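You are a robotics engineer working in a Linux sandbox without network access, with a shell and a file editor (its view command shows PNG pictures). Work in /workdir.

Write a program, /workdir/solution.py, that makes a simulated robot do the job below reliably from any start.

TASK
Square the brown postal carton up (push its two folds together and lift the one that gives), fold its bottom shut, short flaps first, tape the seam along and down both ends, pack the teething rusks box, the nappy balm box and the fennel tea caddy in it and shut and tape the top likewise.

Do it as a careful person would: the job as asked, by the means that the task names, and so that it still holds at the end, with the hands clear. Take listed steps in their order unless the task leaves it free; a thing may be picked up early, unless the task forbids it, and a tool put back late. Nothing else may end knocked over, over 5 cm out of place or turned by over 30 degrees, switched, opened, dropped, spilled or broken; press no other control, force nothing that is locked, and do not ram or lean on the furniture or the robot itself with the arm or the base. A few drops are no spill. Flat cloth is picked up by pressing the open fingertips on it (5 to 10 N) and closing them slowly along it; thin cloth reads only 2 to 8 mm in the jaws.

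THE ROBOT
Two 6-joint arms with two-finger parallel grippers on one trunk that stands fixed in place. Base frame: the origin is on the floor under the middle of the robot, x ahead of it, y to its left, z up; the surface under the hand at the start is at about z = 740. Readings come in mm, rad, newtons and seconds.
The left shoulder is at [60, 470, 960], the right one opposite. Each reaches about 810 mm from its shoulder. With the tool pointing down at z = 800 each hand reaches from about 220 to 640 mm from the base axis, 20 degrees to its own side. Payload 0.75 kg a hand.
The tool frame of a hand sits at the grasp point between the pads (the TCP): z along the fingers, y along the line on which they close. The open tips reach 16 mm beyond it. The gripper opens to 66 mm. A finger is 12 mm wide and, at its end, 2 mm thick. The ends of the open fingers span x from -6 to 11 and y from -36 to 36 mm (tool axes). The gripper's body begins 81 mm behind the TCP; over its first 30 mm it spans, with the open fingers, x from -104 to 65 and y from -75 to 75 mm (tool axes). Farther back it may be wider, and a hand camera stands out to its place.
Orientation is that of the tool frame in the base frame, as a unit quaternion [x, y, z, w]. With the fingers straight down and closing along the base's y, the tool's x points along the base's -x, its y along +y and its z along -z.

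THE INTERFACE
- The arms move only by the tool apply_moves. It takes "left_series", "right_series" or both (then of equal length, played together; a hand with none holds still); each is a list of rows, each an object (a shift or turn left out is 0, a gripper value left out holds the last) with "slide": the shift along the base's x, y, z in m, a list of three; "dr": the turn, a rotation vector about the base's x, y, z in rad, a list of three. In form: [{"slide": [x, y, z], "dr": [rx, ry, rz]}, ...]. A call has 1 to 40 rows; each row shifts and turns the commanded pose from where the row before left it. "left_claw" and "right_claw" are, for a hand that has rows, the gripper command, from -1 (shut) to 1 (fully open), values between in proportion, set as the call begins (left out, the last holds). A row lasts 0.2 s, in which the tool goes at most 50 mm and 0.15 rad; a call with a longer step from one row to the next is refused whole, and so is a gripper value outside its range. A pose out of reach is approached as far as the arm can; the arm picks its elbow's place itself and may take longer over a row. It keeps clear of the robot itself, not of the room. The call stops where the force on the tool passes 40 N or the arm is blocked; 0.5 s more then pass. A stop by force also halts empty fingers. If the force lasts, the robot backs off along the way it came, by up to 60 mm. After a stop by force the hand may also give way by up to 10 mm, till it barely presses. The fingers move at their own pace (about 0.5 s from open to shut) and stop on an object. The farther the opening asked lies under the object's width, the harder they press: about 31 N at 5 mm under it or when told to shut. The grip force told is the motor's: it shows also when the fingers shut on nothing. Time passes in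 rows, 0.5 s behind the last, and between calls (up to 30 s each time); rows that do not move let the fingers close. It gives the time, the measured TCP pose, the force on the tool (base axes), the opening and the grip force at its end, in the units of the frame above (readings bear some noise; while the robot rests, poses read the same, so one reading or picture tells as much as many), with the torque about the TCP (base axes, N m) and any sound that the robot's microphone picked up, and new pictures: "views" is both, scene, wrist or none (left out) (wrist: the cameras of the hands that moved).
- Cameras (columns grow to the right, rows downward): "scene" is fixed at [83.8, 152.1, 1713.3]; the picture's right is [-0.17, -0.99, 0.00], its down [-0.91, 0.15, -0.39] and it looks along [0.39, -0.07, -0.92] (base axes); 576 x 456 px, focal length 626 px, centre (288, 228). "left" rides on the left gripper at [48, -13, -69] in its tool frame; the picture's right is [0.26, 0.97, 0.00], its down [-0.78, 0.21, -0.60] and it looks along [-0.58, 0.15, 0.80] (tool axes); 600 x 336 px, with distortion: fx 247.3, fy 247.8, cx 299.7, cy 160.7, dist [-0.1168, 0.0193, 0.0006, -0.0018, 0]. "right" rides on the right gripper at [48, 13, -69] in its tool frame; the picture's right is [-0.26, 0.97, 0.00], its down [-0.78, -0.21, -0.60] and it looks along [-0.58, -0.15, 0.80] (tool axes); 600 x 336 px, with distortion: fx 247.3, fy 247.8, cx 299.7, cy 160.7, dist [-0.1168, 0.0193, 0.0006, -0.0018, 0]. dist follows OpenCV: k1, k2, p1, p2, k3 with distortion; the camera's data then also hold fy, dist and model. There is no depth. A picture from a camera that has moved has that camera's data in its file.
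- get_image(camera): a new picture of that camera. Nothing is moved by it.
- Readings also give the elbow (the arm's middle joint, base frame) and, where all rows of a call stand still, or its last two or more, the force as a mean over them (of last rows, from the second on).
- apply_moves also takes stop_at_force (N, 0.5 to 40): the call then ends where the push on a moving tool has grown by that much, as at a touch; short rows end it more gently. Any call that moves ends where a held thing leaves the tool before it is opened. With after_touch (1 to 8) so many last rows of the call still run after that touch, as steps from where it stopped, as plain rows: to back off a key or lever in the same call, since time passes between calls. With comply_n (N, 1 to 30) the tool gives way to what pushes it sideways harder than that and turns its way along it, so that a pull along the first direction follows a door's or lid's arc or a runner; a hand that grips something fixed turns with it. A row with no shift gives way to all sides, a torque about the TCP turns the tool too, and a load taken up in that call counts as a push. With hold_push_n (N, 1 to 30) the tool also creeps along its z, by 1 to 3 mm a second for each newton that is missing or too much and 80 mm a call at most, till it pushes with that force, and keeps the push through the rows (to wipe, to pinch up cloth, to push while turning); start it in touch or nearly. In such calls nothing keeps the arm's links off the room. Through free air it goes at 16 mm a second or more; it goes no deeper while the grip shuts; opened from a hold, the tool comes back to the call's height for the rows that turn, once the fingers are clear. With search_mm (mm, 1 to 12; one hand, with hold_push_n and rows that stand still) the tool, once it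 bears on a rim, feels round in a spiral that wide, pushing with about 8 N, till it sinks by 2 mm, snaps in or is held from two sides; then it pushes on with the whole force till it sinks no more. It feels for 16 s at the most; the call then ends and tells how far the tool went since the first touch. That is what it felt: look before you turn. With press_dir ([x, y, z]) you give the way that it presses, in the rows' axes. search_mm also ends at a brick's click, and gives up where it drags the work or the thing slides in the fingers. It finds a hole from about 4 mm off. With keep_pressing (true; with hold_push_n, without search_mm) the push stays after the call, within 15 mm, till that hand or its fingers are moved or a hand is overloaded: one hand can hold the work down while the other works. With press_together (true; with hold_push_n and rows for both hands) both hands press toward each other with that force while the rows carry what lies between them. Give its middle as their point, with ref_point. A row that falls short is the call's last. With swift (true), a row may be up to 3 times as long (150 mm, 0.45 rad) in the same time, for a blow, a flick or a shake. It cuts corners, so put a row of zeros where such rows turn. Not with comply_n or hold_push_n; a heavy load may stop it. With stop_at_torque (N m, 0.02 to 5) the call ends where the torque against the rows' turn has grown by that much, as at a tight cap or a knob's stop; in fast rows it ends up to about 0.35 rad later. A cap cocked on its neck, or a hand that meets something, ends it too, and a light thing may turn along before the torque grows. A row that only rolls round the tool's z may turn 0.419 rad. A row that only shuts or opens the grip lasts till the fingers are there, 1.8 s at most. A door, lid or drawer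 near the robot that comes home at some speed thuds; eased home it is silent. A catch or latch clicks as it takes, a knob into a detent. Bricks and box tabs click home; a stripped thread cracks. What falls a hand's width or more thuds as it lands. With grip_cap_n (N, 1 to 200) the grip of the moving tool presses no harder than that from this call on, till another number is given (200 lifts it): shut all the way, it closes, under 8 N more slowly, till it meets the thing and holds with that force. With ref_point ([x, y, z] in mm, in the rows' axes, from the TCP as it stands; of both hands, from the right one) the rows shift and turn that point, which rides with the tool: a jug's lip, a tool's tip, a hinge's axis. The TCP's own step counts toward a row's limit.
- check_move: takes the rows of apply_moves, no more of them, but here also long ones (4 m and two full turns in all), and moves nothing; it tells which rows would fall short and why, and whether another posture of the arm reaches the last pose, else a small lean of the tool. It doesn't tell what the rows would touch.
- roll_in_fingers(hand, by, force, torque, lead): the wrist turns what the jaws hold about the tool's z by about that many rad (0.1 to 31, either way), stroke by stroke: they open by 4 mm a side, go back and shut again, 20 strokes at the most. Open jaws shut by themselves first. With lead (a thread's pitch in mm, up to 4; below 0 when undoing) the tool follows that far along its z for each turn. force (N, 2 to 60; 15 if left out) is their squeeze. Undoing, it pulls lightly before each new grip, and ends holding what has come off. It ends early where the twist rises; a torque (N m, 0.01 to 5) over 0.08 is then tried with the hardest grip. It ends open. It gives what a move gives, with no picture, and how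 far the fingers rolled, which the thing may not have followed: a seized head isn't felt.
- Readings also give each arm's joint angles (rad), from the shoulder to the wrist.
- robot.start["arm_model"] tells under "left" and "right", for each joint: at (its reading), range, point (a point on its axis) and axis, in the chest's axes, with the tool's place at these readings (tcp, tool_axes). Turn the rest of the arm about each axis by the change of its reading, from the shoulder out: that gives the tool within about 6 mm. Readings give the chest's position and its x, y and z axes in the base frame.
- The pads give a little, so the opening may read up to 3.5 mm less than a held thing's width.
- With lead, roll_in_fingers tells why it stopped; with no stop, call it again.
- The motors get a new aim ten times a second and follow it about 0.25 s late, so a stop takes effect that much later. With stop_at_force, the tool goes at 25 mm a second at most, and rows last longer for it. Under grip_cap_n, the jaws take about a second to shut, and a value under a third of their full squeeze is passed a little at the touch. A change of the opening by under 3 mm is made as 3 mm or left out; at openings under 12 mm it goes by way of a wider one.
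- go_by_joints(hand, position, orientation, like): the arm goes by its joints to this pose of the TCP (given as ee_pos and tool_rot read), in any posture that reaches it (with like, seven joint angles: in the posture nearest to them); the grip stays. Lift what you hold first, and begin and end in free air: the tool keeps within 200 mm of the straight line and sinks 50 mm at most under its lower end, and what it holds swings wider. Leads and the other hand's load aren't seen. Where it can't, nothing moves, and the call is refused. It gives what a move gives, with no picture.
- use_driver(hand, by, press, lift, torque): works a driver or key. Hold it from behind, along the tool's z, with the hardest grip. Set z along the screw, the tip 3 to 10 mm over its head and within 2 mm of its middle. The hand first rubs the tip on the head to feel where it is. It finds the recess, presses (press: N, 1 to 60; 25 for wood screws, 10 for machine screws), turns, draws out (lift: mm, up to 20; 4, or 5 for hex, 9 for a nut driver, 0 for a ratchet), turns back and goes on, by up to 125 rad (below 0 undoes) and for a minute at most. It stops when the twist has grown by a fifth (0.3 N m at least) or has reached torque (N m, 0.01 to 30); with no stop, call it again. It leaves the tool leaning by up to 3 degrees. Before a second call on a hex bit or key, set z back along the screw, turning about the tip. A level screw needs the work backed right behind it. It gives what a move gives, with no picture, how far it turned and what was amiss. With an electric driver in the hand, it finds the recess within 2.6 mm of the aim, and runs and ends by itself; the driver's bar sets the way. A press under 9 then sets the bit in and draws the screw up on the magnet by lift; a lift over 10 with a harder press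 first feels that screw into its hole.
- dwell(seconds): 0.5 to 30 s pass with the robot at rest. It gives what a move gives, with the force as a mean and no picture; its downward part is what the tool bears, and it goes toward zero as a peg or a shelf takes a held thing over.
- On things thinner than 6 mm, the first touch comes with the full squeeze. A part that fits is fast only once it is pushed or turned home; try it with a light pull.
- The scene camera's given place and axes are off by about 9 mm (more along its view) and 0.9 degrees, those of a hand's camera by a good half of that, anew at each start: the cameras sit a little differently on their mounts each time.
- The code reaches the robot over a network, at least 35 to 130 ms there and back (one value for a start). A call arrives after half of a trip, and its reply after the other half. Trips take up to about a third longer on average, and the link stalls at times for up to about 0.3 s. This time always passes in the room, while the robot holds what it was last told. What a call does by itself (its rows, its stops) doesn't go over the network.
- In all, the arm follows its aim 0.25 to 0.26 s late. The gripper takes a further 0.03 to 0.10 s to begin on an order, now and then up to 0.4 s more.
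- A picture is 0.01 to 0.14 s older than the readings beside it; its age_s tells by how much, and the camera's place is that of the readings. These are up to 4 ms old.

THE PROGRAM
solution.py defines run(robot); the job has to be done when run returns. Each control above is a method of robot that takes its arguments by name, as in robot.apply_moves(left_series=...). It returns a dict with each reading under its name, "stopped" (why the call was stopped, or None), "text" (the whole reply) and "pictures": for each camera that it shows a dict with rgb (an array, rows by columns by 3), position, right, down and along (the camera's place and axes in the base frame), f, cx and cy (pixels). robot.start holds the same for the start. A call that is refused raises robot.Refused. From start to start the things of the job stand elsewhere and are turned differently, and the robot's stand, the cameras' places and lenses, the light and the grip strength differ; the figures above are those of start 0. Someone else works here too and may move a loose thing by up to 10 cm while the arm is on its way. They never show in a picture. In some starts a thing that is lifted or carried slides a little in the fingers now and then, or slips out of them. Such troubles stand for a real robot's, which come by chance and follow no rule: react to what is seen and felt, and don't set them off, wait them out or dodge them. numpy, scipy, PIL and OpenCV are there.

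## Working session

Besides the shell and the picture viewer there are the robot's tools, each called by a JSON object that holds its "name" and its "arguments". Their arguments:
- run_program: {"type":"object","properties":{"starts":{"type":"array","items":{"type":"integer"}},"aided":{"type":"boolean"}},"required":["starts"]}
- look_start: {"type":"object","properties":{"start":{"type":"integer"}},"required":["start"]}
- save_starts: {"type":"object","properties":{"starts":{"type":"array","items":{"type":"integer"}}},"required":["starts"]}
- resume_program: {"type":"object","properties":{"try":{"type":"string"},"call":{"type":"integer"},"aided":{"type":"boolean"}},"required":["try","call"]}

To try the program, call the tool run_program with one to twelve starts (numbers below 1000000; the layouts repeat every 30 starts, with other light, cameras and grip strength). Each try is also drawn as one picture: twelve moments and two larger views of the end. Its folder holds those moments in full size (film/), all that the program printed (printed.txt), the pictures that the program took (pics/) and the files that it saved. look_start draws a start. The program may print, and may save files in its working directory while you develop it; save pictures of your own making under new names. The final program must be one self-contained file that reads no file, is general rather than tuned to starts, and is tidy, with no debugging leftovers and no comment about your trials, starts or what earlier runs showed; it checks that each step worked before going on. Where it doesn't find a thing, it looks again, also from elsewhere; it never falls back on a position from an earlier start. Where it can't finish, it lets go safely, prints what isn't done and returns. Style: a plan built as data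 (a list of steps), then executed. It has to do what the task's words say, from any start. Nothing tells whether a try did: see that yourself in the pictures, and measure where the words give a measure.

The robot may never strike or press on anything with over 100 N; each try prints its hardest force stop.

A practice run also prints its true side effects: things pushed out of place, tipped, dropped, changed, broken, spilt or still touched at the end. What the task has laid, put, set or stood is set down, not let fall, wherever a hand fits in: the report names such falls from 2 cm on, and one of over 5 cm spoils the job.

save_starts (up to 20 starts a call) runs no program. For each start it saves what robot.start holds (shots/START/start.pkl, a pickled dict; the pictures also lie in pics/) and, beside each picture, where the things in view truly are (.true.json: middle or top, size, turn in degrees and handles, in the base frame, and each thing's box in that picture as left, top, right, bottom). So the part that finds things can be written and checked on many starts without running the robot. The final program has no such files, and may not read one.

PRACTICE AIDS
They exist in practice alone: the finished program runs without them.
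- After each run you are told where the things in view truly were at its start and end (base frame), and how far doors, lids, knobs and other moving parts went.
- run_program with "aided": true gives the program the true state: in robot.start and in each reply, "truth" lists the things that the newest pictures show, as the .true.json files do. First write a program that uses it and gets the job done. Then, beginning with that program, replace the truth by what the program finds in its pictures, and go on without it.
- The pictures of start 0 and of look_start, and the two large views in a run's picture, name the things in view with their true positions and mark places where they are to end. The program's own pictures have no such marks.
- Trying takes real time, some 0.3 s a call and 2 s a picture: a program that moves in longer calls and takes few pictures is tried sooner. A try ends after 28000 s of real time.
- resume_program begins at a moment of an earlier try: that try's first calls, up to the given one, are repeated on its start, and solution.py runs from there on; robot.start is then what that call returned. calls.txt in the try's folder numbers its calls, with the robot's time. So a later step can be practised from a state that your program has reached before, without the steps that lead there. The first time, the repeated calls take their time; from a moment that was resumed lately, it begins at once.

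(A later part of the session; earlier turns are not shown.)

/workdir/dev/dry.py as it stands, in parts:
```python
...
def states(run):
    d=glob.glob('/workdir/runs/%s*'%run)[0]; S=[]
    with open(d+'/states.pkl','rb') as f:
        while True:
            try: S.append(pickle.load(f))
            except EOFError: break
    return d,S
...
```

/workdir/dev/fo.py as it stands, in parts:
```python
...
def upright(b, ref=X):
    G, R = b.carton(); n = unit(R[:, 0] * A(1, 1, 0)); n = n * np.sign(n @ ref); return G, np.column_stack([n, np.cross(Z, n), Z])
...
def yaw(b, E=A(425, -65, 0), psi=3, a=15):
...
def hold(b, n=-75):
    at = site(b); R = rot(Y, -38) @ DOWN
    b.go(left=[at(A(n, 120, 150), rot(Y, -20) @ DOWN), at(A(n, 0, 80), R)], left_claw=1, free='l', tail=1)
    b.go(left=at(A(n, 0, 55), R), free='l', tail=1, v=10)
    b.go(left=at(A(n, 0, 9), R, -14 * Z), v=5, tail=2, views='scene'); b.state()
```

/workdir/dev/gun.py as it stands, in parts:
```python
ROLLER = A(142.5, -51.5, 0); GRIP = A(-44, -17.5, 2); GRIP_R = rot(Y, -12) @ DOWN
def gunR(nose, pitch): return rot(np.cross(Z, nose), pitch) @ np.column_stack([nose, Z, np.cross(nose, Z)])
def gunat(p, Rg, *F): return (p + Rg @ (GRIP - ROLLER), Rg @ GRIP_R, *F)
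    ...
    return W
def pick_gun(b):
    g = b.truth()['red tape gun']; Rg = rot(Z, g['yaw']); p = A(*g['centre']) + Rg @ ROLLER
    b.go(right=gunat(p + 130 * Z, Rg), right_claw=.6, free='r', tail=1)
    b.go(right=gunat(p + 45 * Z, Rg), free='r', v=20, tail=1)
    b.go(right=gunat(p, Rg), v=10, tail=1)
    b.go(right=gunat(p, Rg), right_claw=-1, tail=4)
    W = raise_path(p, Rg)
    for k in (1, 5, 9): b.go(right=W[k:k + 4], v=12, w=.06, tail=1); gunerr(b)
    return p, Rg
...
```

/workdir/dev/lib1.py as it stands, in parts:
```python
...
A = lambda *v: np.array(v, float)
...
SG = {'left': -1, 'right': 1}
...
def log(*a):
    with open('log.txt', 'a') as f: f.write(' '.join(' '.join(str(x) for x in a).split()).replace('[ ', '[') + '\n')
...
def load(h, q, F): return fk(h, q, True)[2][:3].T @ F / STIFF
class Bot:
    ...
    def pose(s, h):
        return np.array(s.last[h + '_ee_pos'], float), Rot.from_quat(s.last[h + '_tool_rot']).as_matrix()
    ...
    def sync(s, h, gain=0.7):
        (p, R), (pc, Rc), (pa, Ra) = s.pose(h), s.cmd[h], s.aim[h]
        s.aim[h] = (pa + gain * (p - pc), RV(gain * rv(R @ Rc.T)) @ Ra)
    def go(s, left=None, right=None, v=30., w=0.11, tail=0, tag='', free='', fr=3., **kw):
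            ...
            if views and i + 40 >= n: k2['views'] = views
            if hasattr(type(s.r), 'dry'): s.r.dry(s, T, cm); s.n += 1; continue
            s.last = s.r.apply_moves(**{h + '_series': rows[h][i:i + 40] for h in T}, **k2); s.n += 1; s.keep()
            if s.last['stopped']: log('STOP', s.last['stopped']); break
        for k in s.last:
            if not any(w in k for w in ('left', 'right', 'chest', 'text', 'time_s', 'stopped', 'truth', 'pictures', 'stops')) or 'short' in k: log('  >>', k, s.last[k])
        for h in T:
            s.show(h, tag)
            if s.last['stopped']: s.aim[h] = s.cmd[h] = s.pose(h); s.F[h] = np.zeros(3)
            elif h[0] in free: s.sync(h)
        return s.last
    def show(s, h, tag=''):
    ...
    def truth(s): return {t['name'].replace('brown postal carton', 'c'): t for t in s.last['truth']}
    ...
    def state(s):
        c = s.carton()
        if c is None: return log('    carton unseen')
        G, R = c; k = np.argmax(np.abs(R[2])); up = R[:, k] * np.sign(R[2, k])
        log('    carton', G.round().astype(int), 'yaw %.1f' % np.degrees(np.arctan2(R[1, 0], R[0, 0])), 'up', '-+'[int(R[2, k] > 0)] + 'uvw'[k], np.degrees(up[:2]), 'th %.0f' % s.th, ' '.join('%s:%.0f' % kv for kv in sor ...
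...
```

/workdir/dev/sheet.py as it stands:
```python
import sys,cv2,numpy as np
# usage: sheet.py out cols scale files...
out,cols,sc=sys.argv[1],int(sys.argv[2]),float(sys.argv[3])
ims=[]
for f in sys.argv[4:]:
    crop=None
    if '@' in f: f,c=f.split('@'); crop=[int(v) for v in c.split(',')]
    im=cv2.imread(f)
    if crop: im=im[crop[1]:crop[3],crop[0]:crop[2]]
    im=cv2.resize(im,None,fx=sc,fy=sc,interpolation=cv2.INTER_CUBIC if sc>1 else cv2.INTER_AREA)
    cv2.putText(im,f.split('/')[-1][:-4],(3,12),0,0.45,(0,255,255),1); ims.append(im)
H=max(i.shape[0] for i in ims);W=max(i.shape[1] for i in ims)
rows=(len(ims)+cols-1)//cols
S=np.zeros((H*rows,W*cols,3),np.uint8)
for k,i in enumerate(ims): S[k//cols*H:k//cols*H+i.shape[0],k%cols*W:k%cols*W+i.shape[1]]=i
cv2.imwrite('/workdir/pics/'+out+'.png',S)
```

{"name": "resume_program", "arguments": {"try": "040_start5", "call": 50, "aided": true}}

```text
start 5: the program ran to its end; ended at 255 s after 19 calls; force stops 0; side effects: parcel back bottom is still touched; parcel front bottom is still touched; picture: runs/042_start5/film.png
truly, at the start (base frame, mm): brown postal carton middle [446.0, 0.0, 742.0], turned -89.0 degrees; teething rusks box middle [556.0, 310.0, 779.0], turned -95.0 degrees; brown postal carton inside top [401.0, -1.0, 828.0], turned -89.0 degrees; nappy balm box middle [382.0, 325.0, 761.0], turned -91.0 degrees; fennel tea caddy middle [469.0, 317.0, 780.0], turned -95.0 degrees; brown postal carton front bottom flap middle [352.0, -2.0, 742.0], turned to 0.0 degrees (shut 90.0, open 0.0); brown postal carton left bottom flap middle [355.0, 33.0, 749.0], turned to 0.0 degrees (shut 90.0, open 0.0); brown postal carton back bottom flap middle [356.0, -172.0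, 752.0], turned to 0.0 degrees (shut 90.0, open 0.0); brown postal carton left wall middle [445.0, 35.0, 749.0], turned to 2.0 degrees (shut 90.0, open 0.0); brown postal carton back wall middle [450.0, -170.0, 752.0], turned to 178.0 degrees (shut 90.0, open 0.0); brown postal carton left top flap middle [535.0, 38.0, 749.0], turned to 0.0 degrees (shut 90.0, open 0.0); brown postal carton front top flap middle [540.0, 3.0, 742.0], turned to 0.0 degrees (shut 90.0, open 0.0); brown postal carton back top flap middle [544.0, -167.0, 752.0], turned to 0.0 degrees (shut 90.0, open 0.0); cream goods tray middle [471.0, 317.0, 747.0], turned -95.0 degrees
truly, at the end (base frame, mm): brown postal carton middle [424.0, 20.0, 876.0], turned -178.0 degrees; teething rusks box middle [556.0, 310.0, 779.0], turned -95.0 degrees; brown postal carton inside top [427.0, -66.0, 921.0], turned -178.0 degrees; nappy balm box middle [382.0, 325.0, 761.0], turned -91.0 degrees; fennel tea caddy middle [469.0, 317.0, 780.0], turned -95.0 degrees; brown postal carton right bottom flap middle [350.0, -68.0, 918.0], turned to 96.4 degrees (shut 90.0, open 0.0); brown postal carton right wall middle [307.0, -71.0, 876.0], turned to 91.0 degrees (shut 90.0, open 0.0); brown postal carton front bottom flap middle [425.0, -23.0, 927.0], turned to 90.3 degrees (shut 90.0, open 0.0); brown postal carton back bottom flap middle [432.0, -110.0, 926.0], turned to 90.7 degrees (shut 90.0, open 0.0); brown postal carton back wall middle [433.0, -153.0, 876.0], turned to 89.0 degrees (shut 90.0, open 0.0); brown postal carton right top flap middle [307.0, -71.0, 786.0], turned to 0.0 degrees (shut 90.0, open 0.0); brown postal carton left bottom flap middle [508.0, -64.0, 915.0], turned to 100.6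 degrees (shut 90.0, open 0.0); brown postal carton front top flap middle [424.0, 22.0, 783.0], turned to -1.8 degrees (shut 90.0, open 0.0); brown postal carton back top flap middle [433.0, -151.0, 783.0], turned to 2.4 degrees (shut 90.0, open 0.0); brown postal carton left wall middle [550.0, -62.0, 876.0], turned to 91.0 degrees (shut 90.0, open 0.0); red tape gun middle [534.0, -415.0, 769.0], turned 15.0 degrees
truly, parts that move: brown postal carton front bottom flap turns from 90 (shut) to 0 (open) degrees: 0 at the start, -14.5 to 90.5 on the way, 90.3 at the end; brown postal carton left bottom flap turns from 90 (shut) to 0 (open) degrees: 0 at the start, 0 to 105.1 on the way, 100.6 at the end; brown postal carton back bottom flap turns from 90 (shut) to 0 (open) degrees: 0 at the start, -20.6 to 90.7 on the way, 90.7 at the end; brown postal carton left wall turns from 90 (shut) to 0 (open) degrees: 2 at the start, 2 to 92.2 on the way, 91 at the end; brown postal carton back wall turns from 90 (shut) to 0 (open) degrees: 178 at the start, 87.8 to 178 on the way, 89 at the end; brown postal carton left top flap turns from 90 (shut) to 0 (open) degrees: 0 at the start, 0 to 0 on the way, -0 at the end; brown postal carton front top flap turns from 90 (shut) to 0 (open) degrees: 0 at the start, -1.8 to 1.6 on the way, -1.8 at the end; brown postal carton back top flap turns from 90 (shut) to 0 (open) degrees: 0 at the start, -0.8 to 2.4 on the way, 2.4 at the end
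```

```bash
cd /workdir; dev/L | sed 's/ w [0-9.]* q/ q/' | sed 's/ [lrfb]t:[-0-9]*//g' ; dev/S scene 8 4 0.8 60,40,500,420
```

```text
1 r [399 -202 1128] e [-1.2 -2.1 7.9] 0.7 F [-10 -8 -9] q [38 18 52 1 110 38]
2 l [219 -9 1075] e [-1.1 -0.2 8.8] 1.5 F [-2 11 -4] q [77 25 54 -14 92 160]
2 r [456 -110 1053] e [-0.4 -1.4 9.3] 0.4 F [-11 -5 -4] q [27 24 69 46 76 -61]
3 l [236 -12 1010] e [0.2 0.8 4.2] 0.6 F [0 -2 4] q [75 25 65 -14 81 162]
3 r [446 -63 1006] e [-1.7 0.9 4.4] 0.5 F [2 0 4] q [32 28 72 47 67 -62]
4 l [235 -12 1008] e [-1.4 1.2 1.6] 0.2 F [-3 8 2] q [75 26 65 -13 82 162]
4 r [451 -66 1004] e [2.8 -1.9 2.6] 1.2 F [2 -2 5] q [32 29 72 47 67 -64]
carton [345 -22 876] yaw -94.6 up -v [-0. 0.] th 88 bb:-17 fb:-14 lb:99 rb:97
5 l [421 43 1009] e [1.1 0.4 2.6] 1.2 F [-10 11 -4] q [46 36 47 12 86 49]
5 r [396 -169 1011] e [1.4 4.7 9.1] 2.1 F [-2 -4 6] q [52 -3 116 -48 33 87]
carton [428 -60 876] yaw -177.5 up -v [-0. 0.] th 92 bb:-21 fb:-14 lb:99 rb:97
6 l [420 43 1007] e [-0.6 -0.2 0.9] 0.5 F [-6 5 -2] q [46 36 47 12 87 48]
6 r [396 -170 1005] e [1.8 3.4 3.7] 1.1 F [1 2 3] q [52 -3 117 -48 33 89]
carton [428 -60 876] yaw -177.5 up -v [-0. 0.] th 92 bb:-15 fb:-14 lb:99 rb:97
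7 l [422 56 1054] e [-0. -0.2 -0.3] 0.7 F [-12 12 -7] q [45 37 37 12 96 49]
7 r [360 -186 1036] e [0.4 -1.5 -0.1] 0.3 F [5 8 0] q [56 -11 119 -44 41 86]
carton [428 -60 876] yaw -177.5 up -v [-0. 0.] th 92 bb:-15 fb:-14 lb:99 rb:97
8 l [421 119 1062] e [0.8 -0.8 -3.5] 0.3 F [10 -7 2] q [32 12 83 36 65 114]
8 r [437 -240 1064] e [0.6 0.2 -1.3] 0.1 F [-8 -2 -4] q [15 7 89 40 77 95]
9 l [421 74 1000] e [-0.9 -0.4 2.7] 0.2 F [-7 6 0] q [33 17 95 63 48 90]
9 r [433 -195 997] e [-0.8 1.1 -0.3] 0.3 F [-8 -4 -1] q [16 13 102 61 65 76]
10 l [433 14 1001] e [7.7 7. 1.8] 0.8 F [-9 13 1] q [41 27 74 40 52 116]
10 r [436 -133 999] e [4.5 -5.1 0.3] 0.9 F [-9 -9 1] q [27 16 91 47 60 95]
carton [427 -62 876] yaw -178.8 up -v [0. -0.] th 92 bb:25 fb:25 lb:99 rb:96
11 l [428 -18 956] e [1.3 2.1 -3.2] 0.8 F [-5 7 5] q [45 35 65 30 54 127]
11 r [430 -100 958] e [0.3 -0.1 -1.5] 1.8 F [-1 -1 7] q [34 22 87 38 56 102]
carton [427 -62 876] yaw -178.9 up -v [-0. -0.] th 91 bb:73 fb:80 lb:99 rb:96
12 l [427 -19 947] e [0.6 1.7 1.4] 0.8 F [2 -3 13] q [46 36 64 27 55 128]
12 r [428 -102 941] e [-2. -1.3 -4.6] 2.6 F [2 3 10] q [34 23 88 36 55 102]
carton [427 -62 876] yaw -178.9 up -v [-0. -0.] th 91 bb:91 fb:90 lb:99 rb:96
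13 l [426 -3 988] e [0.5 1.5 -4.3] 0.6 F [12 -12 0] q [43 30 70 36 53 121]
13 r [430 -117 991] e [-0.1 -0.6 -1.7] 0.2 F [11 7 -1] q [30 18 89 44 59 99]
carton [428 -63 876] yaw -178.1 up -v [0. -0.] th 91 bb:53 fb:53 lb:99 rb:96
14 l [421 101 1080] e [0.3 1.7 -5.6] 0.5 F [6 -3 -1] q [34 14 76 34 67 120]
14 r [435 -222 1084] e [0.1 -1.7 -2.1] 0.4 F [1 1 -5] q [17 8 85 40 78 100]
carton [428 -63 876] yaw -178.1 up -v [0. -0.] th 91 bb:53 fb:53 lb:99 rb:96
15 l [380 249 1052] e [0.1 -0.9 2.3] 0.6 F [11 -6 3] q [34 6 84 0 90 35]
15 r [380 -329 1001] e [-0.4 0.6 0.7] 0.4 F [10 4 2] q [24 -1 103 0 78 23]
16 l [341 -65 1019] e [-2.8 0.5 3.4] 0.6 F [-5 18 -4] q [74 50 26 -36 92 70]
17 l [343 -67 987] e [-0.6 -1.1 -4. ] 0.6 F [6 -24 3] q [74 50 34 -37 87 74]
18 l [340 -66 947] e [-3.5 -0.4 1.9] 3.1 F [3 -6 25] q [73 48 44 -35 79 80]
carton [428 -66 876] yaw -178.0 up -v [-0. 0.] th 91 bb:91 fb:90 lb:101 rb:96
```

View /workdir/pics/a.png

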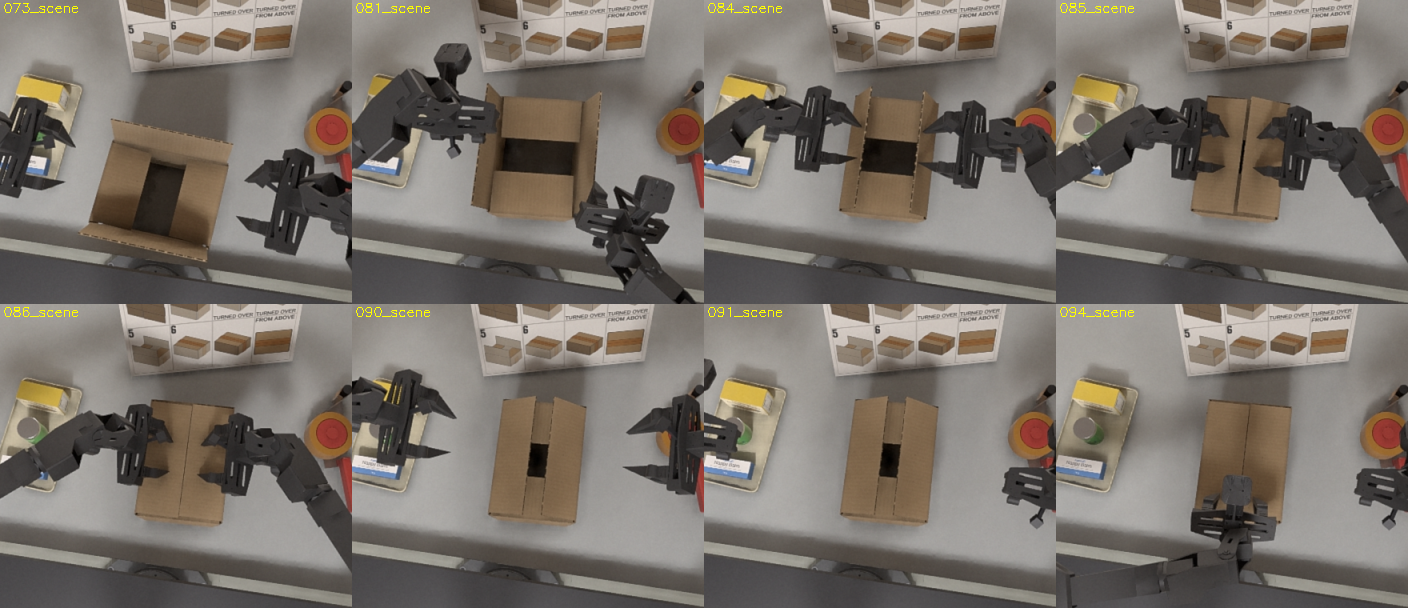

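```bash
cd /workdir
cat > dev/tp.py <<'E'
def seam(b):
    G, K = upright(b); H = G + 52.25 * Z
    return lambda n, z, p, F=(0, 0), l=0: gunat(H + K @ A(n, l, z), gunR(K[:, 0], p), K @ A(F[0], 0, F[1]))
def roller(b):
    g = b.truth().get('red tape gun'); p, R = b.pose('right'); Rg = R @ GRIP_R.T; G, K = upright(b); H = G + 52.25 * Z
    s = ['     roller kin', K.T @ (p + Rg @ (ROLLER - GRIP) - H)]
    if g:
        c = A(*g['centre']); d = A(*g['handles'][0]) - c
        Rt = Rot.align_vectors([d, Rg[:, 2] * 20], [A(-93.7, -17.5, 0), Z * 20])[0].as_matrix()
        s += ['true', K.T @ (c + Rt @ ROLLER - H), 'pitch %.0f' % np.degrees(np.arctan2(-Rt[2, 0], Rt[:, 0] @ K[:, 0])), g['tilt']]
    log(*s, [(k, t) for k, t in b.truth().items() if 'tape' in k and 'gun' not in k])
E
cat > dev/m.py <<'E'
def run(robot):
    b = Bot(robot); b.more = 1
    b.go(right=(None, None), views='scene')
    at = seam(b)
    pick_gun(b); b.carry['right'] = -4 * Z
    b.go(right=[at(100, 40, 70, l=-220), at(160, 50, 72, l=-120)], views='scene', free='r', tail=1)
    hold(b); at = seam(b)
    def go(*W, **kw): b.go(right=list(W), left=(*b.cmd['left'], -14 * Z), views='both', tail=2, **kw); b.state(); roller(b)
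    go(at(165, 30, 75), at(160, -50, 75), v=12, free='r')
    go(at(136, -50, 75), v=4)
    go(at(136, -50, 75, (-6, 0)), v=4)
    go(at(136, -25, 75, (-6, 0)), v=4)
    go(at(136, 0, 75, (-6, 0)), at(132, 8.5, 70, (-4, -4)), at(123, 12, 65, (0, -7)), v=4)
    go(at(70, 12, 58, (-2, -8)), v=5)
    go(at(20, 12, 58, (-2, -8)), v=5)
E
dev/build.sh lib1.py sq.py gun.py st.py fo.py tp.py m.py; python3 dev/dry.py 042 69 v 2>&1 | grep -v roller| head -26
```

```text
1 r [379 -330 1000] w 59.7 q [24 -1 103 0 78 23]
Traceback (most recent call last):
  File "/workdir/dev/dry.py", line 25, in <module>
    try: M['run'](R())
         ~~~~~~~~^^^^^
  File "/workdir/solution.py", line 309, in run
    pick_gun(b); b.carry['right'] = -4 * Z
    ~~~~~~~~^^^
  File "/workdir/solution.py", line 197, in pick_gun
    g = b.truth()['red tape gun']; Rg = rot(Z, g['yaw']); p = A(*g['centre']) + Rg @ ROLLER
        ~~~~~~~~~^^^^^^^^^^^^^^^^
KeyError: 'red tape gun'
```

```bash
cd /workdir; sed -i "s/^def pick_gun(b):/def pick_gun(b, g):/; s/    g = b.truth()\['red tape gun'\]; Rg = rot(Z, g\['yaw'\])/    Rg = rot(Z, g['yaw'])/" dev/gun.py
sed -i "s/pick_gun(b); /pick_gun(b, dict(centre=(534, -415, 769), yaw=15)); /; /b.go(right=(None, None), views='scene')/d; s/    hold(b); at = seam(b)/    at = seam(b)/; s/, left=(\*b.cmd\['left'\], -14 \* Z)//" dev/m.py
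dev/build.sh lib1.py sq.py gun.py st.py fo.py tp.py m.py; python3 dev/dry.py 042 69 v 2>&1 | grep -v roller| head -26
```

```text
1 r [496 -443 901] w 59.7 q [2 14 104 3 51 -15]
2 r [496 -443 816] w 59.7 q [2 23 109 4 36 -16]
3 r [496 -443 771] w 59.7 q [2 29 110 5 30 -17]
4 r [496 -443 771] w 59.7 q [2 29 110 5 30 -17]
5 r [481 -410 853] w 59.7 q [-2 28 94 24 69 -7]
6 r [506 -417 937] w 59.7 q [-11 38 72 43 101 15]
7 r [548 -467 1029] w 59.7 q [-20 48 52 72 117 53]
8 r [567 -184 1166] w 59.7 q [10 32 53 77 79 79]
9 r [573 -63 1068] w 59.7 q [23 44 50 79 66 75]
10 r [549 -64 1068] w 59.7 q [23 38 61 82 64 69]
11 r [549 -64 1068] w 59.7 q [23 38 61 82 64 69]
12 r [549 -64 1093] w 59.7 q [23 38 58 80 65 74]
13 r [504 -66 1124] w 59.7 q [26 26 73 82 60 61]
14 r [429 -68 1117] w 59.7 q [30 12 95 90 54 44]
15 r [379 -70 1117] w 59.7 q [34 5 105 93 51 40]
```

{"name": "resume_program", "arguments": {"try": "042_start5", "call": 69, "aided": true}}

```text
start 5: the program ran to its end; ended at 300 s after 15 calls; force stops 3, the hardest at 40 N; side effects: parcel back bottom is still touched; parcel front bottom is still touched; parcel gun is still touched; picture: runs/043_start5/film.png
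truly, at the start (base frame, mm): brown postal carton middle [446.0, 0.0, 742.0], turned -89.0 degrees; teething rusks box middle [556.0, 310.0, 779.0], turned -95.0 degrees; brown postal carton inside top [401.0, -1.0, 828.0], turned -89.0 degrees; nappy balm box middle [382.0, 325.0, 761.0], turned -91.0 degrees; fennel tea caddy middle [469.0, 317.0, 780.0], turned -95.0 degrees; brown postal carton front bottom flap middle [352.0, -2.0, 742.0], turned to 0.0 degrees (shut 90.0, open 0.0); brown postal carton left bottom flap middle [355.0, 33.0, 749.0], turned to 0.0 degrees (shut 90.0, open 0.0); brown postal carton back bottom flap middle [356.0, -172.0, 752.0], turned to 0.0 degrees (shut 90.0, open 0.0); brown postal carton left wall middle [445.0, 35.0, 749.0], turned to 2.0 degrees (shut 90.0, open 0.0); brown postal carton back wall middle [450.0, -170.0, 752.0], turned to 178.0 degrees (shut 90.0, open 0.0); brown postal carton left top flap middle [535.0, 38.0, 749.0], turned to 0.0 degrees (shut 90.0, open 0.0); brown postal carton front top flap middle [540.0, 3.0, 742.0], turned to 0.0 degrees (shut 90.0, open 0.0); brown postal carton back top flap middle [544.0, -167.0, 752.0], turned to 0.0 degrees (shut 90.0, open 0.0); cream goods tray middle [471.0, 317.0, 747.0], turned -95.0 degrees
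truly, at the end (base frame, mm): brown postal carton middle [400.0, 6.0, 891.0], turned 177.0 degrees; teething rusks box middle [556.0, 310.0, 779.0], turned -95.0 degrees; nappy balm box middle [382.0, 325.0, 761.0], turned -91.0 degrees; fennel tea caddy middle [469.0, 317.0, 780.0], turned -95.0 degrees; brown postal carton right bottom flap middle [315.0, -75.0, 922.0], turned to 96.4 degrees (shut 90.0, open 0.0); brown postal carton front bottom flap middle [391.0, -37.0, 943.0], turned to 88.2 degrees (shut 90.0, open 0.0); red tape gun middle [450.0, -88.0, 1083.0], turned -4.0 degrees; brown postal carton back bottom flap middle [393.0, -125.0, 943.0], turned to 88.7 degrees (shut 90.0, open 0.0); brown postal carton right wall middle [278.0, -75.0, 874.0], turned to 92.1 degrees (shut 90.0, open 0.0); brown postal carton back wall middle [398.0, -168.0, 891.0], turned to 87.9 degrees (shut 90.0, open 0.0); brown postal carton left bottom flap middle [472.0, -87.0, 942.0], turned to 99.1 degrees (shut 90.0, open 0.0); brown postal carton right top flap middle [291.0, -75.0, 785.0], turned to 0.0 degrees (shut 90.0, open 0.0); brown postal carton front top flap middle [413.0, 7.0, 798.0], turned to -1.5 degrees (shut 90.0, open 0.0); brown postal carton back top flap middle [411.0, -166.0, 798.0], turned to 2.4 degrees (shut 90.0, open 0.0); brown postal carton left wall middle [519.0, -88.0, 908.0], turned to 92.2 degrees (shut 90.0, open 0.0)
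truly, parts that move: brown postal carton front bottom flap turns from 90 (shut) to 0 (open) degrees: 0 at the start, -14.5 to 90.5 on the way, 88.2 at the end; brown postal carton left bottom flap turns from 90 (shut) to 0 (open) degrees: 0 at the start, 0 to 105.1 on the way, 99.1 at the end; brown postal carton back bottom flap turns from 90 (shut) to 0 (open) degrees: 0 at the start, -20.6 to 90.8 on the way, 88.7 at the end; brown postal carton left wall turns from 90 (shut) to 0 (open) degrees: 2 at the start, 2 to 92.2 on the way, 92.2 at the end; brown postal carton back wall turns from 90 (shut) to 0 (open) degrees: 178 at the start, 87.8 to 178 on the way, 87.9 at the end; brown postal carton left top flap turns from 90 (shut) to 0 (open) degrees: 0 at the start, 0 to 0 on the way, -0 at the end; brown postal carton front top flap turns from 90 (shut) to 0 (open) degrees: 0 at the start, -1.8 to 1.6 on the way, -1.5 at the end; brown postal carton back top flap turns from 90 (shut) to 0 (open) degrees: 0 at the start, -0.8 to 3.2 on the way, 2.4 at the end
```

```bash
cd /workdir; dev/L | sed 's/ w [0-9.]* q.*//' | sed 's/ [lrfb]t:[-0-9]*//g' ; dev/S scene 8 4 1.0 160,0,576,380
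```

```text
1 r [496 -444 903] e [-0.2 -0.9 1.7] 0.3 F [-8 0 0]
2 r [497 -444 818] e [1.1 -1.1 1.9] 0.2 F [2 0 3]
3 r [494 -444 772] e [-1.7 -0.8 1.4] 0.2 F [2 1 4]
4 r [494 -444 772] e [-1.8 -0.3 0.9] 0.3 F [2 0 4]
5 r [477 -410 851] e [-4. 0.1 -2.3] 0.7 F [-12 1 -3]
gun [4.8 -1.3 3.5] h [3.3 5.8 2.6] -4.0 33 [732.0, 948.0] w 21.7 []
6 r [503 -417 934] e [-3.3 -0.1 -3.2] 1.3 F [-13 2 -3]
gun [1.1 1.6 4.8] h [0. 6.8 5. ] -8.0 63 [752.0, 1070.0] w 21.7 []
7 r [547 -466 1027] e [-1.4 0.4 -2.3] 1.5 F [-17 6 -6]
gun [-1.6 0.1 4.5] h [-2.9 4.8 5.2] 16.0 90 [828.0, 1157.0] w 21.7 []
8 r [568 -182 1145] e [0.4 2.2 -21.2] 3.1 F [-16 -2 -8]
STOP stopped in row 15 (right hand): the force on the tool passed its limit at 40 N (the readings are from after the stop); the commanded pose is now the measured one
9 r [583 -61 1081] e [9.9 2.3 13.8] 4.0 F [-19 -8 -7]
carton [429 -67 876] yaw -177.9 up -v [0. 0.] th 91 bb:90 fb:89 lb:100 rb:96
roller kin [159.5 -6. -36.6] true [149.7 -10.1 -33.6] pitch 82 88 []
STOP stopped in row 4 (right hand): the force on the tool passed its limit at 40 N (the readings are from after the stop); the commanded pose is now the measured one
10 r [581 -62 1041] e [31.5 2. -26.8] 7.1 F [-18 -8 -6]
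carton [429 -67 876] yaw -177.9 up -v [0.1 -0. ] th 91 bb:88 fb:87 lb:99 rb:96
roller kin [151.3 -15.7 -76.8] true [138.8 -18.2 -72.6] pitch 85 85 []
STOP stopped in row 4 (right hand): the force on the tool passed its limit at 40 N (the readings are from after the stop); the commanded pose is now the measured one
11 r [575 -62 1012] e [25.7 2. -55.8] 9.0 F [-17 -7 -4]
carton [429 -67 876] yaw -178.0 up -v [0. 0.] th 91 bb:87 fb:86 lb:99 rb:96
roller kin [145.7 -22.5 -105.1] true [134.5 -27.1 -101.2] pitch 84 83 []
12 r [545 -60 1081] e [-3.7 4. -11.4] 4.1 F [21 7 -5]
carton [428 -68 876] yaw -177.5 up -v [-0. 0.] th 90 bb:86 fb:84 lb:99 rb:96
roller kin [141.9 -2.4 -35.6] true [134.7 -5.6 -33.3] pitch 76 89 []
13 r [514 -74 1089] e [10.5 -7.7 -35.2] 5.9 F [20 7 -4]
carton [426 -70 876] yaw -178.3 up -v [0.1 0. ] th 91 bb:85 fb:83 lb:99 rb:96
roller kin [141.6 -21.4 -21. ] true [135.2 -24. -21.3] pitch 67 86 []
14 r [442 -81 1088] e [13.6 -12.5 -28.5] 7.5 F [20 5 -4]
carton [416 -77 882] yaw 179.4 up -v [-2.8 -0.1] th 91 bb:86 fb:84 lb:99 rb:96
roller kin [110.8 -15.4 -15.6] true [134.8 -18.2 -4.1] pitch 48 85 []
>> heard rip
15 r [396 -85 1095] e [17.2 -14.7 -21.9] 8.6 F [18 5 -3]
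carton [399 -81 891] yaw 177.1 up -v [-8. 0.] th 92 bb:89 fb:88 lb:99 rb:96
roller kin [87. -11.6 -15.4] true [128.1 -14. 9.2] pitch 40 84 []
```

View /workdir/pics/a.png

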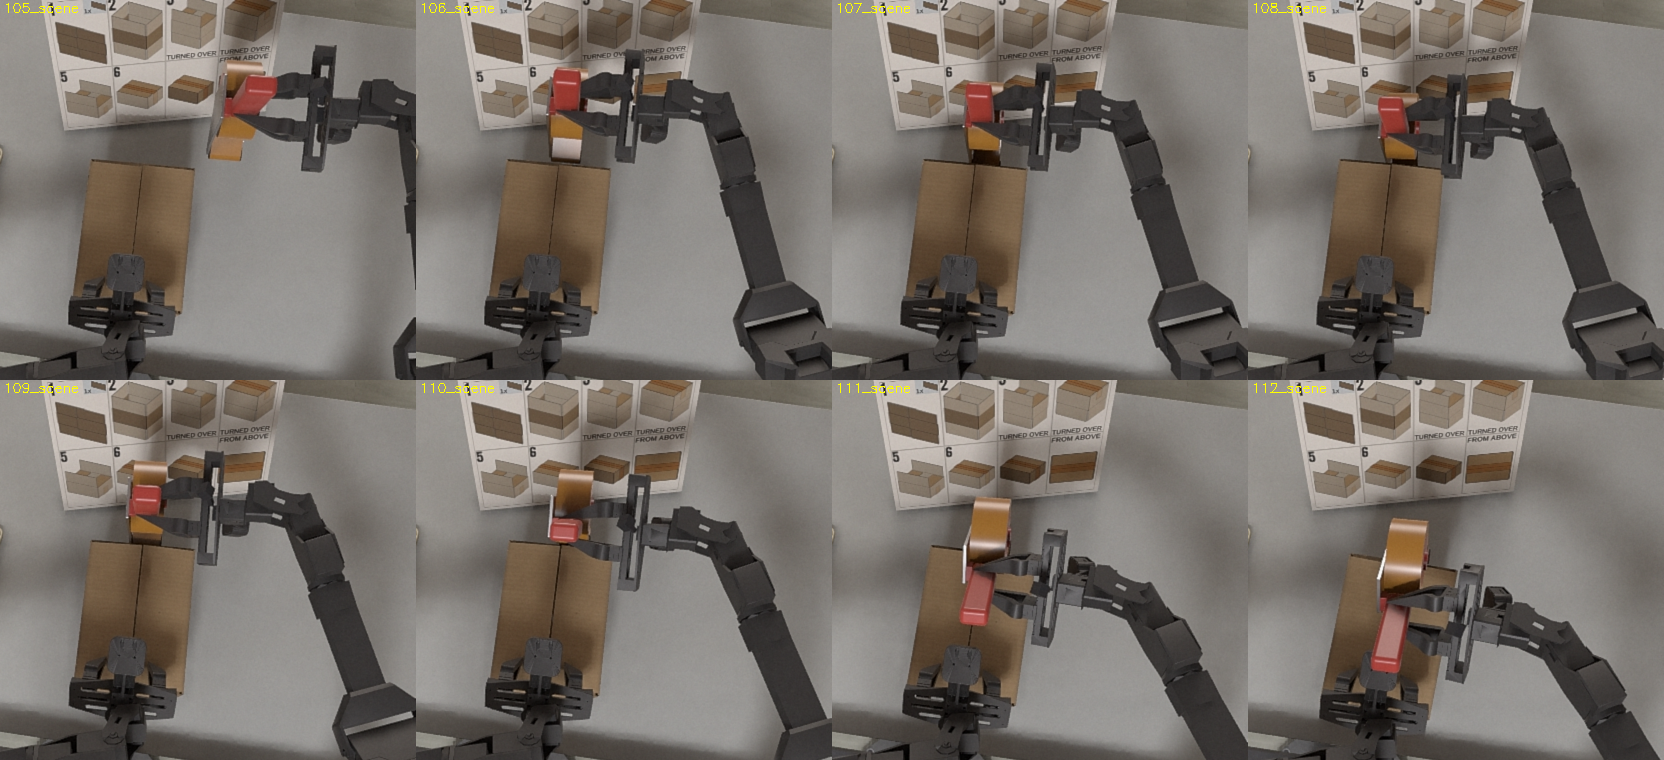

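```bash
cd /workdir; P=runs/043_start5/pics; ls $P | tail -12; python3 dev/sheet.py a 3 1.0 $(ls $P/*right.png | tail -5) $(ls runs/043_start5/film/* | tail -1); python3 - <<'E'
import pickle
f=open('/workdir/runs/043_start5/states.pkl','rb')
while True:
    try: s=pickle.load(f)
    except EOFError: break
    print(s['time_s'], s['right_force'], s['right_ft_torque'], s['left_force'], s.get('heard'), [t['name'] for t in s['truth'] if 'carton' not in t['name']])
E
```

```text
110_right.json
110_right.png
110_scene.json
110_scene.png
111_right.json
111_right.png
111_scene.json
111_scene.png
112_right.json
112_right.png
112_scene.json
112_scene.png
255.5 [6.7, 3.0, 0.9] [0.04, 0.15, -0.02] [3.5, -6.2, 25.2] None ['teething rusks box', 'nappy balm box', 'fennel tea caddy']
257.6 [-8.4, -0.1, -0.3] [-0.04, 0.17, -0.01] [1.6, -5.7, 25.3] None ['teething rusks box', 'nappy balm box', 'fennel tea caddy', 'red tape gun']
259.4 [1.5, 0.0, 2.6] [-0.09, 0.18, 0.08] [2.5, -4.6, 26.1] None ['teething rusks box', 'nappy balm box', 'fennel tea caddy', 'red tape gun']
261.2 [1.8, 0.6, 4.2] [-0.09, 0.22, 0.07] [3.2, -4.3, 25.0] None ['teething rusks box', 'nappy balm box', 'fennel tea caddy', 'red tape gun']
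262.9 [2.0, -0.2, 3.7] [-0.18, 0.19, -0.02] [1.9, -4.4, 24.6] None ['teething rusks box', 'nappy balm box', 'fennel tea caddy', 'red tape gun']
266.1 [-11.5, 0.6, -3.2] [-0.3, -0.03, 0.02] [0.3, -1.9, 25.0] None ['teething rusks box', 'nappy balm box', 'fennel tea caddy', 'red tape gun']
269.3 [-13.0, 2.4, -3.1] [-0.31, 0.1, -0.07] [0.8, -2.5, 24.2] None ['teething rusks box', 'nappy balm box', 'fennel tea caddy', 'red tape gun']
272.5 [-17.0, 5.7, -5.8] [-0.25, 0.13, -0.13] [1.5, -1.0, 23.7] None ['teething rusks box', 'nappy balm box', 'fennel tea caddy', 'red tape gun']
276.0 [-16.3, -2.3, -8.5] [0.13, 0.17, 0.17] [2.2, -0.4, 23.8] None ['teething rusks box', 'nappy balm box', 'fennel tea caddy', 'red tape gun']
279.6 [-18.7, -7.5, -6.8] [0.07, 0.11, -0.16] [-1.6, 4.2, 3.9] None ['teething rusks box', 'nappy balm box', 'fennel tea caddy', 'red tape gun']
280.9 [-17.7, -7.6, -6.2] [0.13, 0.07, -0.18] [-1.8, 3.3, 3.3] None ['teething rusks box', 'nappy balm box', 'fennel tea caddy', 'red tape gun']
282.3 [-16.7, -6.7, -4.2] [0.12, -0.04, -0.21] [-2.0, 4.8, 3.1] None ['teething rusks box', 'nappy balm box', 'fennel tea caddy', 'red tape gun']
287.6 [20.9, 7.4, -4.6] [-0.17, -0.62, -0.04] [0.7, -6.9, 4.4] None ['teething rusks box', 'nappy balm box', 'fennel tea caddy', 'red tape gun']
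292.6 [20.1, 7.2, -3.7] [-0.06, -0.38, 0.28] [0.7, -6.4, 5.1] None ['teething rusks box', 'nappy balm box', 'fennel tea caddy', 'red tape gun']
296.8 [19.9, 5.3, -4.2] [-0.16, -0.86, 0.14] [-2.4, -4.9, 5.0] None ['teething rusks box', 'nappy balm box', 'fennel tea caddy', 'red tape gun']
299.8 [18.1, 5.2, -2.9] [-0.13, -1.07, 0.14] [-4.5, -5.2, 5.4] rip ['teething rusks box', 'nappy balm box', 'fennel tea caddy', 'red tape gun']
```

View /workdir/pics/a.png

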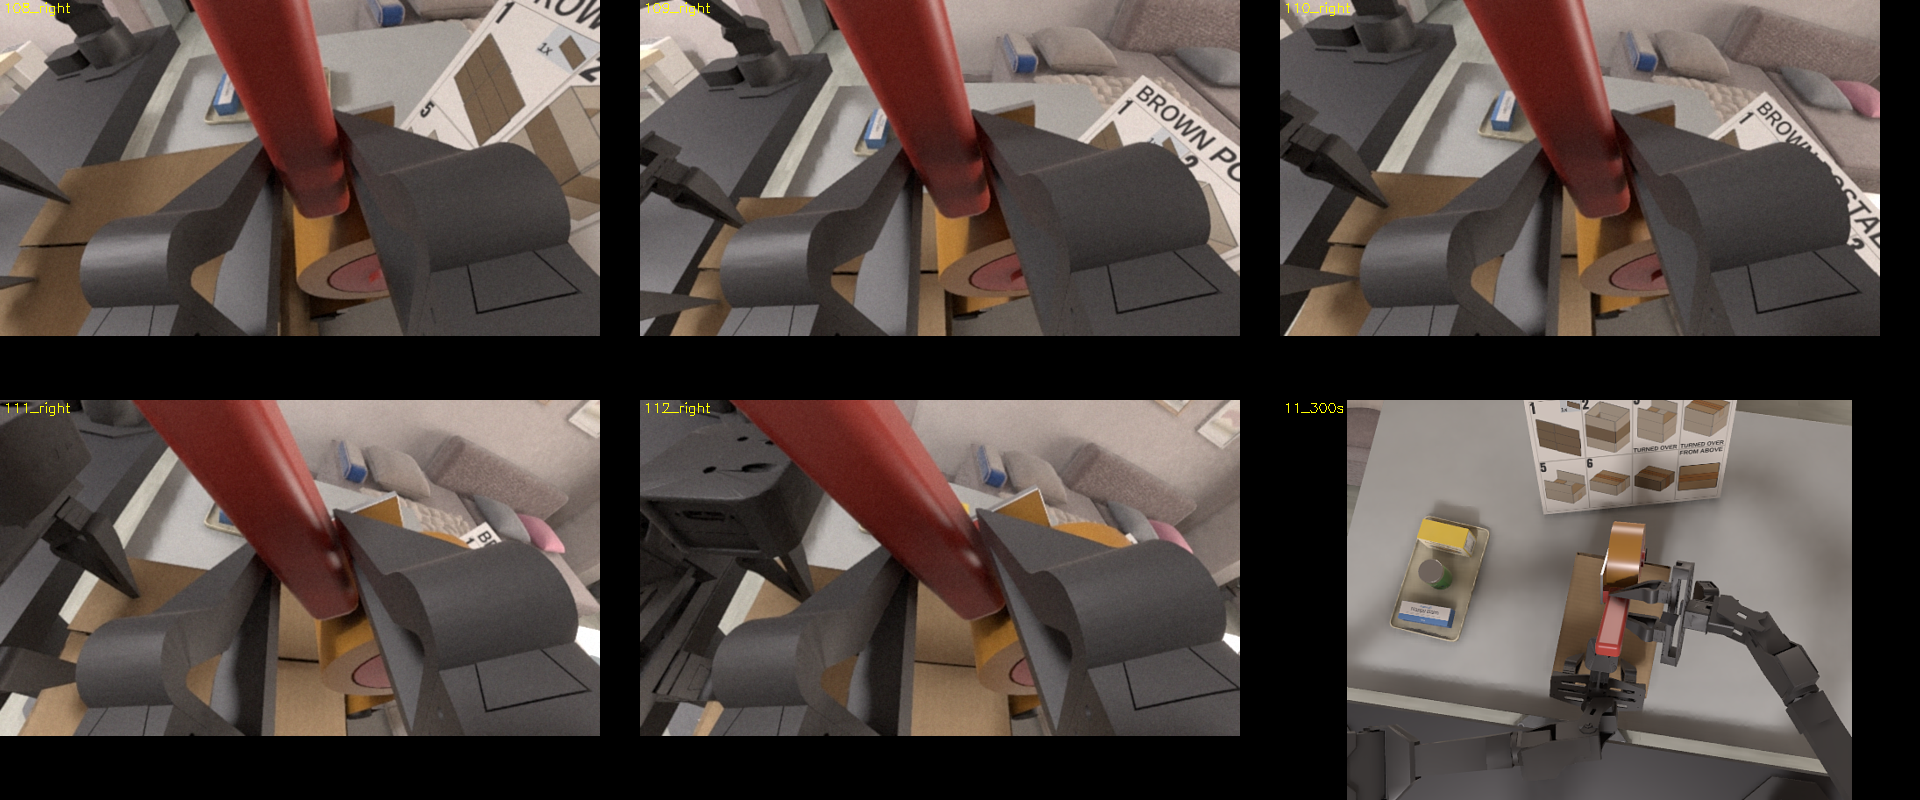

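```bash
cd /workdir
python3 - <<'E'
s=open('dev/lib1.py').read()
s=s.replace("""            if s.last['stopped']: s.aim[h] = s.cmd[h] = s.pose(h); s.F[h] = np.zeros(3)
            elif h[0] in free: s.sync(h)
""","""            if not s.last['stopped'] and h[0] in free: s.sync(h)
        if s.last['stopped']:
            for h in SG: s.aim[h] = s.cmd[h] = s.pose(h); s.F[h] = np.zeros(3)
""")
open('dev/lib1.py','w').write(s)
E
cat > dev/m.py <<'E'
def run(robot):
    b = Bot(robot); b.more = 1
    at = seam(b)
    pick_gun(b, dict(centre=(534, -415, 769), yaw=15)); b.carry['right'] = 3 * Z
    b.go(right=[at(100, 40, 70, l=-220), at(150, 50, 72, l=-100)], free='r', tail=1)
    b.go(right=[at(155, 40, 72)], free='r', tail=1, v=12); roller(b)
    def go(*W, **kw): b.go(right=list(W), views='scene', tail=2, **kw); b.state(); roller(b)
    go(at(155, 25, 72), v=4, free='r')
    go(at(155, -50, 72), v=8, free='r')
    go(at(140, -50, 72), v=4)
    go(at(138, -50, 72, (-5, 0)), v=4)
    go(at(138, -35, 72, (-5, 0)), v=4)
    go(at(138, -20, 72, (-5, 0)), v=4)
    go(at(138, 0, 72, (-5, 0)), v=4)
    go(at(136, 16, 72, (-3, 0)), v=4)
    b.r.get_image(camera='left')
E
dev/build.sh lib1.py sq.py gun.py st.py fo.py tp.py m.py; python3 dev/dry.py 042 69 2>&1 | grep -v roller| head -26
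```

```text
Traceback (most recent call last):
  File "/workdir/dev/dry.py", line 25, in <module>
    try: M['run'](R())
         ~~~~~~~~^^^^^
  File "/workdir/solution.py", line 321, in run
    b.r.get_image(camera='left')
    ^^^^^^^^^^^^^
AttributeError: 'R' object has no attribute 'get_image'
```

{"name": "resume_program", "arguments": {"try": "042_start5", "call": 69, "aided": true}}

```text
start 5: the program ran to its end; ended at 294 s after 18 calls; force stops 0; side effects: parcel back bottom is still touched; parcel front bottom is still touched; parcel gun is still touched; picture: runs/044_start5/film.png
truly, at the start (base frame, mm): brown postal carton middle [446.0, 0.0, 742.0], turned -89.0 degrees; teething rusks box middle [556.0, 310.0, 779.0], turned -95.0 degrees; brown postal carton inside top [401.0, -1.0, 828.0], turned -89.0 degrees; nappy balm box middle [382.0, 325.0, 761.0], turned -91.0 degrees; fennel tea caddy middle [469.0, 317.0, 780.0], turned -95.0 degrees; brown postal carton front bottom flap middle [352.0, -2.0, 742.0], turned to 0.0 degrees (shut 90.0, open 0.0); brown postal carton left bottom flap middle [355.0, 33.0, 749.0], turned to 0.0 degrees (shut 90.0, open 0.0); brown postal carton back bottom flap middle [356.0, -172.0, 752.0], turned to 0.0 degrees (shut 90.0, open 0.0); brown postal carton left wall middle [445.0, 35.0, 749.0], turned to 2.0 degrees (shut 90.0, open 0.0); brown postal carton back wall middle [450.0, -170.0, 752.0], turned to 178.0 degrees (shut 90.0, open 0.0); brown postal carton left top flap middle [535.0, 38.0, 749.0], turned to 0.0 degrees (shut 90.0, open 0.0); brown postal carton front top flap middle [540.0, 3.0, 742.0], turned to 0.0 degrees (shut 90.0, open 0.0); brown postal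 carton back top flap middle [544.0, -167.0, 752.0], turned to 0.0 degrees (shut 90.0, open 0.0); cream goods tray middle [471.0, 317.0, 747.0], turned -95.0 degrees
truly, at the end (base frame, mm): brown postal carton middle [424.0, 21.0, 876.0], turned -178.0 degrees; teething rusks box middle [556.0, 310.0, 779.0], turned -95.0 degrees; brown postal carton inside top [427.0, -66.0, 921.0], turned -178.0 degrees; nappy balm box middle [382.0, 325.0, 761.0], turned -91.0 degrees; fennel tea caddy middle [469.0, 317.0, 780.0], turned -95.0 degrees; brown postal carton right bottom flap middle [349.0, -68.0, 918.0], turned to 96.4 degrees (shut 90.0, open 0.0); red tape gun middle [566.0, -60.0, 1092.0], turned 6.0 degrees; brown postal carton right wall middle [307.0, -71.0, 876.0], turned to 91.0 degrees (shut 90.0, open 0.0); brown postal carton front bottom flap middle [425.0, -23.0, 927.0], turned to 90.5 degrees (shut 90.0, open 0.0); brown postal carton back bottom flap middle [431.0, -110.0, 926.0], turned to 90.7 degrees (shut 90.0, open 0.0); brown postal carton back wall middle [433.0, -153.0, 876.0], turned to 89.0 degrees (shut 90.0, open 0.0); brown postal carton left bottom flap middle [508.0, -64.0, 915.0], turned to 101.4 degrees (shut 90.0, open 0.0); brown postal carton left wall middle [550.0, -62.0, 876.0], turned to 91.0 degrees (shut 90.0, open 0.0); postal carton leaflet middle [802.0, -68.0, 873.0], turned -76.0 degrees; cream goods tray middle [471.0, 317.0, 747.0], turned -95.0 degrees
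truly, parts that move: brown postal carton front bottom flap turns from 90 (shut) to 0 (open) degrees: 0 at the start, 0 to 90.5 on the way, 90.5 at the end; brown postal carton left bottom flap turns from 90 (shut) to 0 (open) degrees: 0 at the start, 0 to 101.4 on the way, 101.4 at the end; brown postal carton back bottom flap turns from 90 (shut) to 0 (open) degrees: 0 at the start, 0 to 90.8 on the way, 90.7 at the end; brown postal carton left wall turns from 90 (shut) to 0 (open) degrees: 2 at the start, 2 to 91 on the way, 91 at the end; brown postal carton back wall turns from 90 (shut) to 0 (open) degrees: 178 at the start, 89 to 178 on the way, 89 at the end; brown postal carton left top flap turns from 90 (shut) to 0 (open) degrees: 0 at the start, 0 to 0 on the way, -0 at the end; brown postal carton front top flap turns from 90 (shut) to 0 (open) degrees: 0 at the start, -1.8 to 0 on the way, -1.7 at the end; brown postal carton back top flap turns from 90 (shut) to 0 (open) degrees: 0 at the start, 0 to 2.4 on the way, 2.3 at the end
```

```bash
cd /workdir; dev/L 10 | sed 's/ w [0-9.]* q.*//' | sed 's/ [lrfb]t:[-0-9]*//g; s/ lb.*//' ;  P=$(ls -d runs/* | tail -1)/pics; python3 dev/sheet.py a 2 1.5 $(ls $P/*left.png | tail -1) $(ls $P/*scene.png | tail -1)@160,0,576,336
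```

```text
gun [-1.8 -0.3 4.4] h [-2.8 5.3 4.9] 17.0 90 [827.0, 1157.0] w 21.7 []
8 r [553 -159 1173] e [-3.5 4.9 6.2] 1.4 F [-14 -2 -8]
9 r [557 -65 1159] e [-1.2 -1. 2.7] 0.5 F [-18 -8 -9]
roller kin [153. 0.3 42.6] true [140.4 -4.8 44. ] pitch 77 91 []
10 r [559 -64 1142] e [0.5 -0.5 0.3] 0.3 F [11 4 -1]
carton [428 -66 876] yaw -178.0 up -v [-0. 0.] th 91 bb:91 fb:90
roller kin [154.6 -0.8 25.2] true [144.9 -4.5 26.9] pitch 76 90 []
11 r [560 -64 1067] e [1.6 -0.3 0.6] 0.3 F [1 0 -1]
carton [428 -66 876] yaw -178.0 up -v [-0. -0.] th 91 bb:91 fb:90
roller kin [157.1 0.2 -49.3] true [146.9 -2.2 -47.1] pitch 76 91 []
12 r [547 -66 1055] e [4. -2.1 -11.5] 0.6 F [20 8 -6]
carton [428 -66 876] yaw -178.0 up -v [-0. -0.] th 91 bb:91 fb:90
roller kin [144.2 -4.1 -61.5] true [134.8 -6.2 -59.1] pitch 76 90 []
13 r [540 -65 1055] e [-0.9 -0.9 -11.3] 2.5 F [17 5 -8]
carton [428 -66 876] yaw -177.9 up -v [-0. -0.1] th 91 bb:91 fb:90
roller kin [143.2 -2.7 -60.4] true [136.9 -7.4 -57.7] pitch 74 90 []
14 r [538 -62 1071] e [-3.3 2. -10.5] 2.9 F [7 2 -11]
carton [428 -66 876] yaw -177.9 up -v [-0. -0.1] th 91 bb:91 fb:90
roller kin [141.4 -0.4 -44.5] true [132.7 -2.5 -42.6] pitch 74 90 []
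15 r [537 -61 1085] e [-3.8 3.3 -11.8] 2.9 F [6 2 -11]
carton [428 -66 876] yaw -177.9 up -v [-0. -0.1] th 91 bb:91 fb:90
roller kin [141.7 1.3 -30.7] true [134.2 -1.4 -28.7] pitch 74 90 []
16 r [537 -61 1107] e [-4.2 3.5 -9.2] 3.2 F [14 5 -8]
carton [428 -66 876] yaw -177.9 up -v [-0. -0.1] th 91 bb:91 fb:90
roller kin [142.2 1.7 -7.9] true [133.9 -1.5 -5.8] pitch 73 90 []
17 r [534 -59 1127] e [-5. 5.5 -5.1] 1.3 F [20 9 -3]
carton [428 -66 876] yaw -177.9 up -v [-0. -0.] th 91 bb:91 fb:90
roller kin [129.8 5.4 10.7] true [121.8 3.2 12.8] pitch 76 91 []
```

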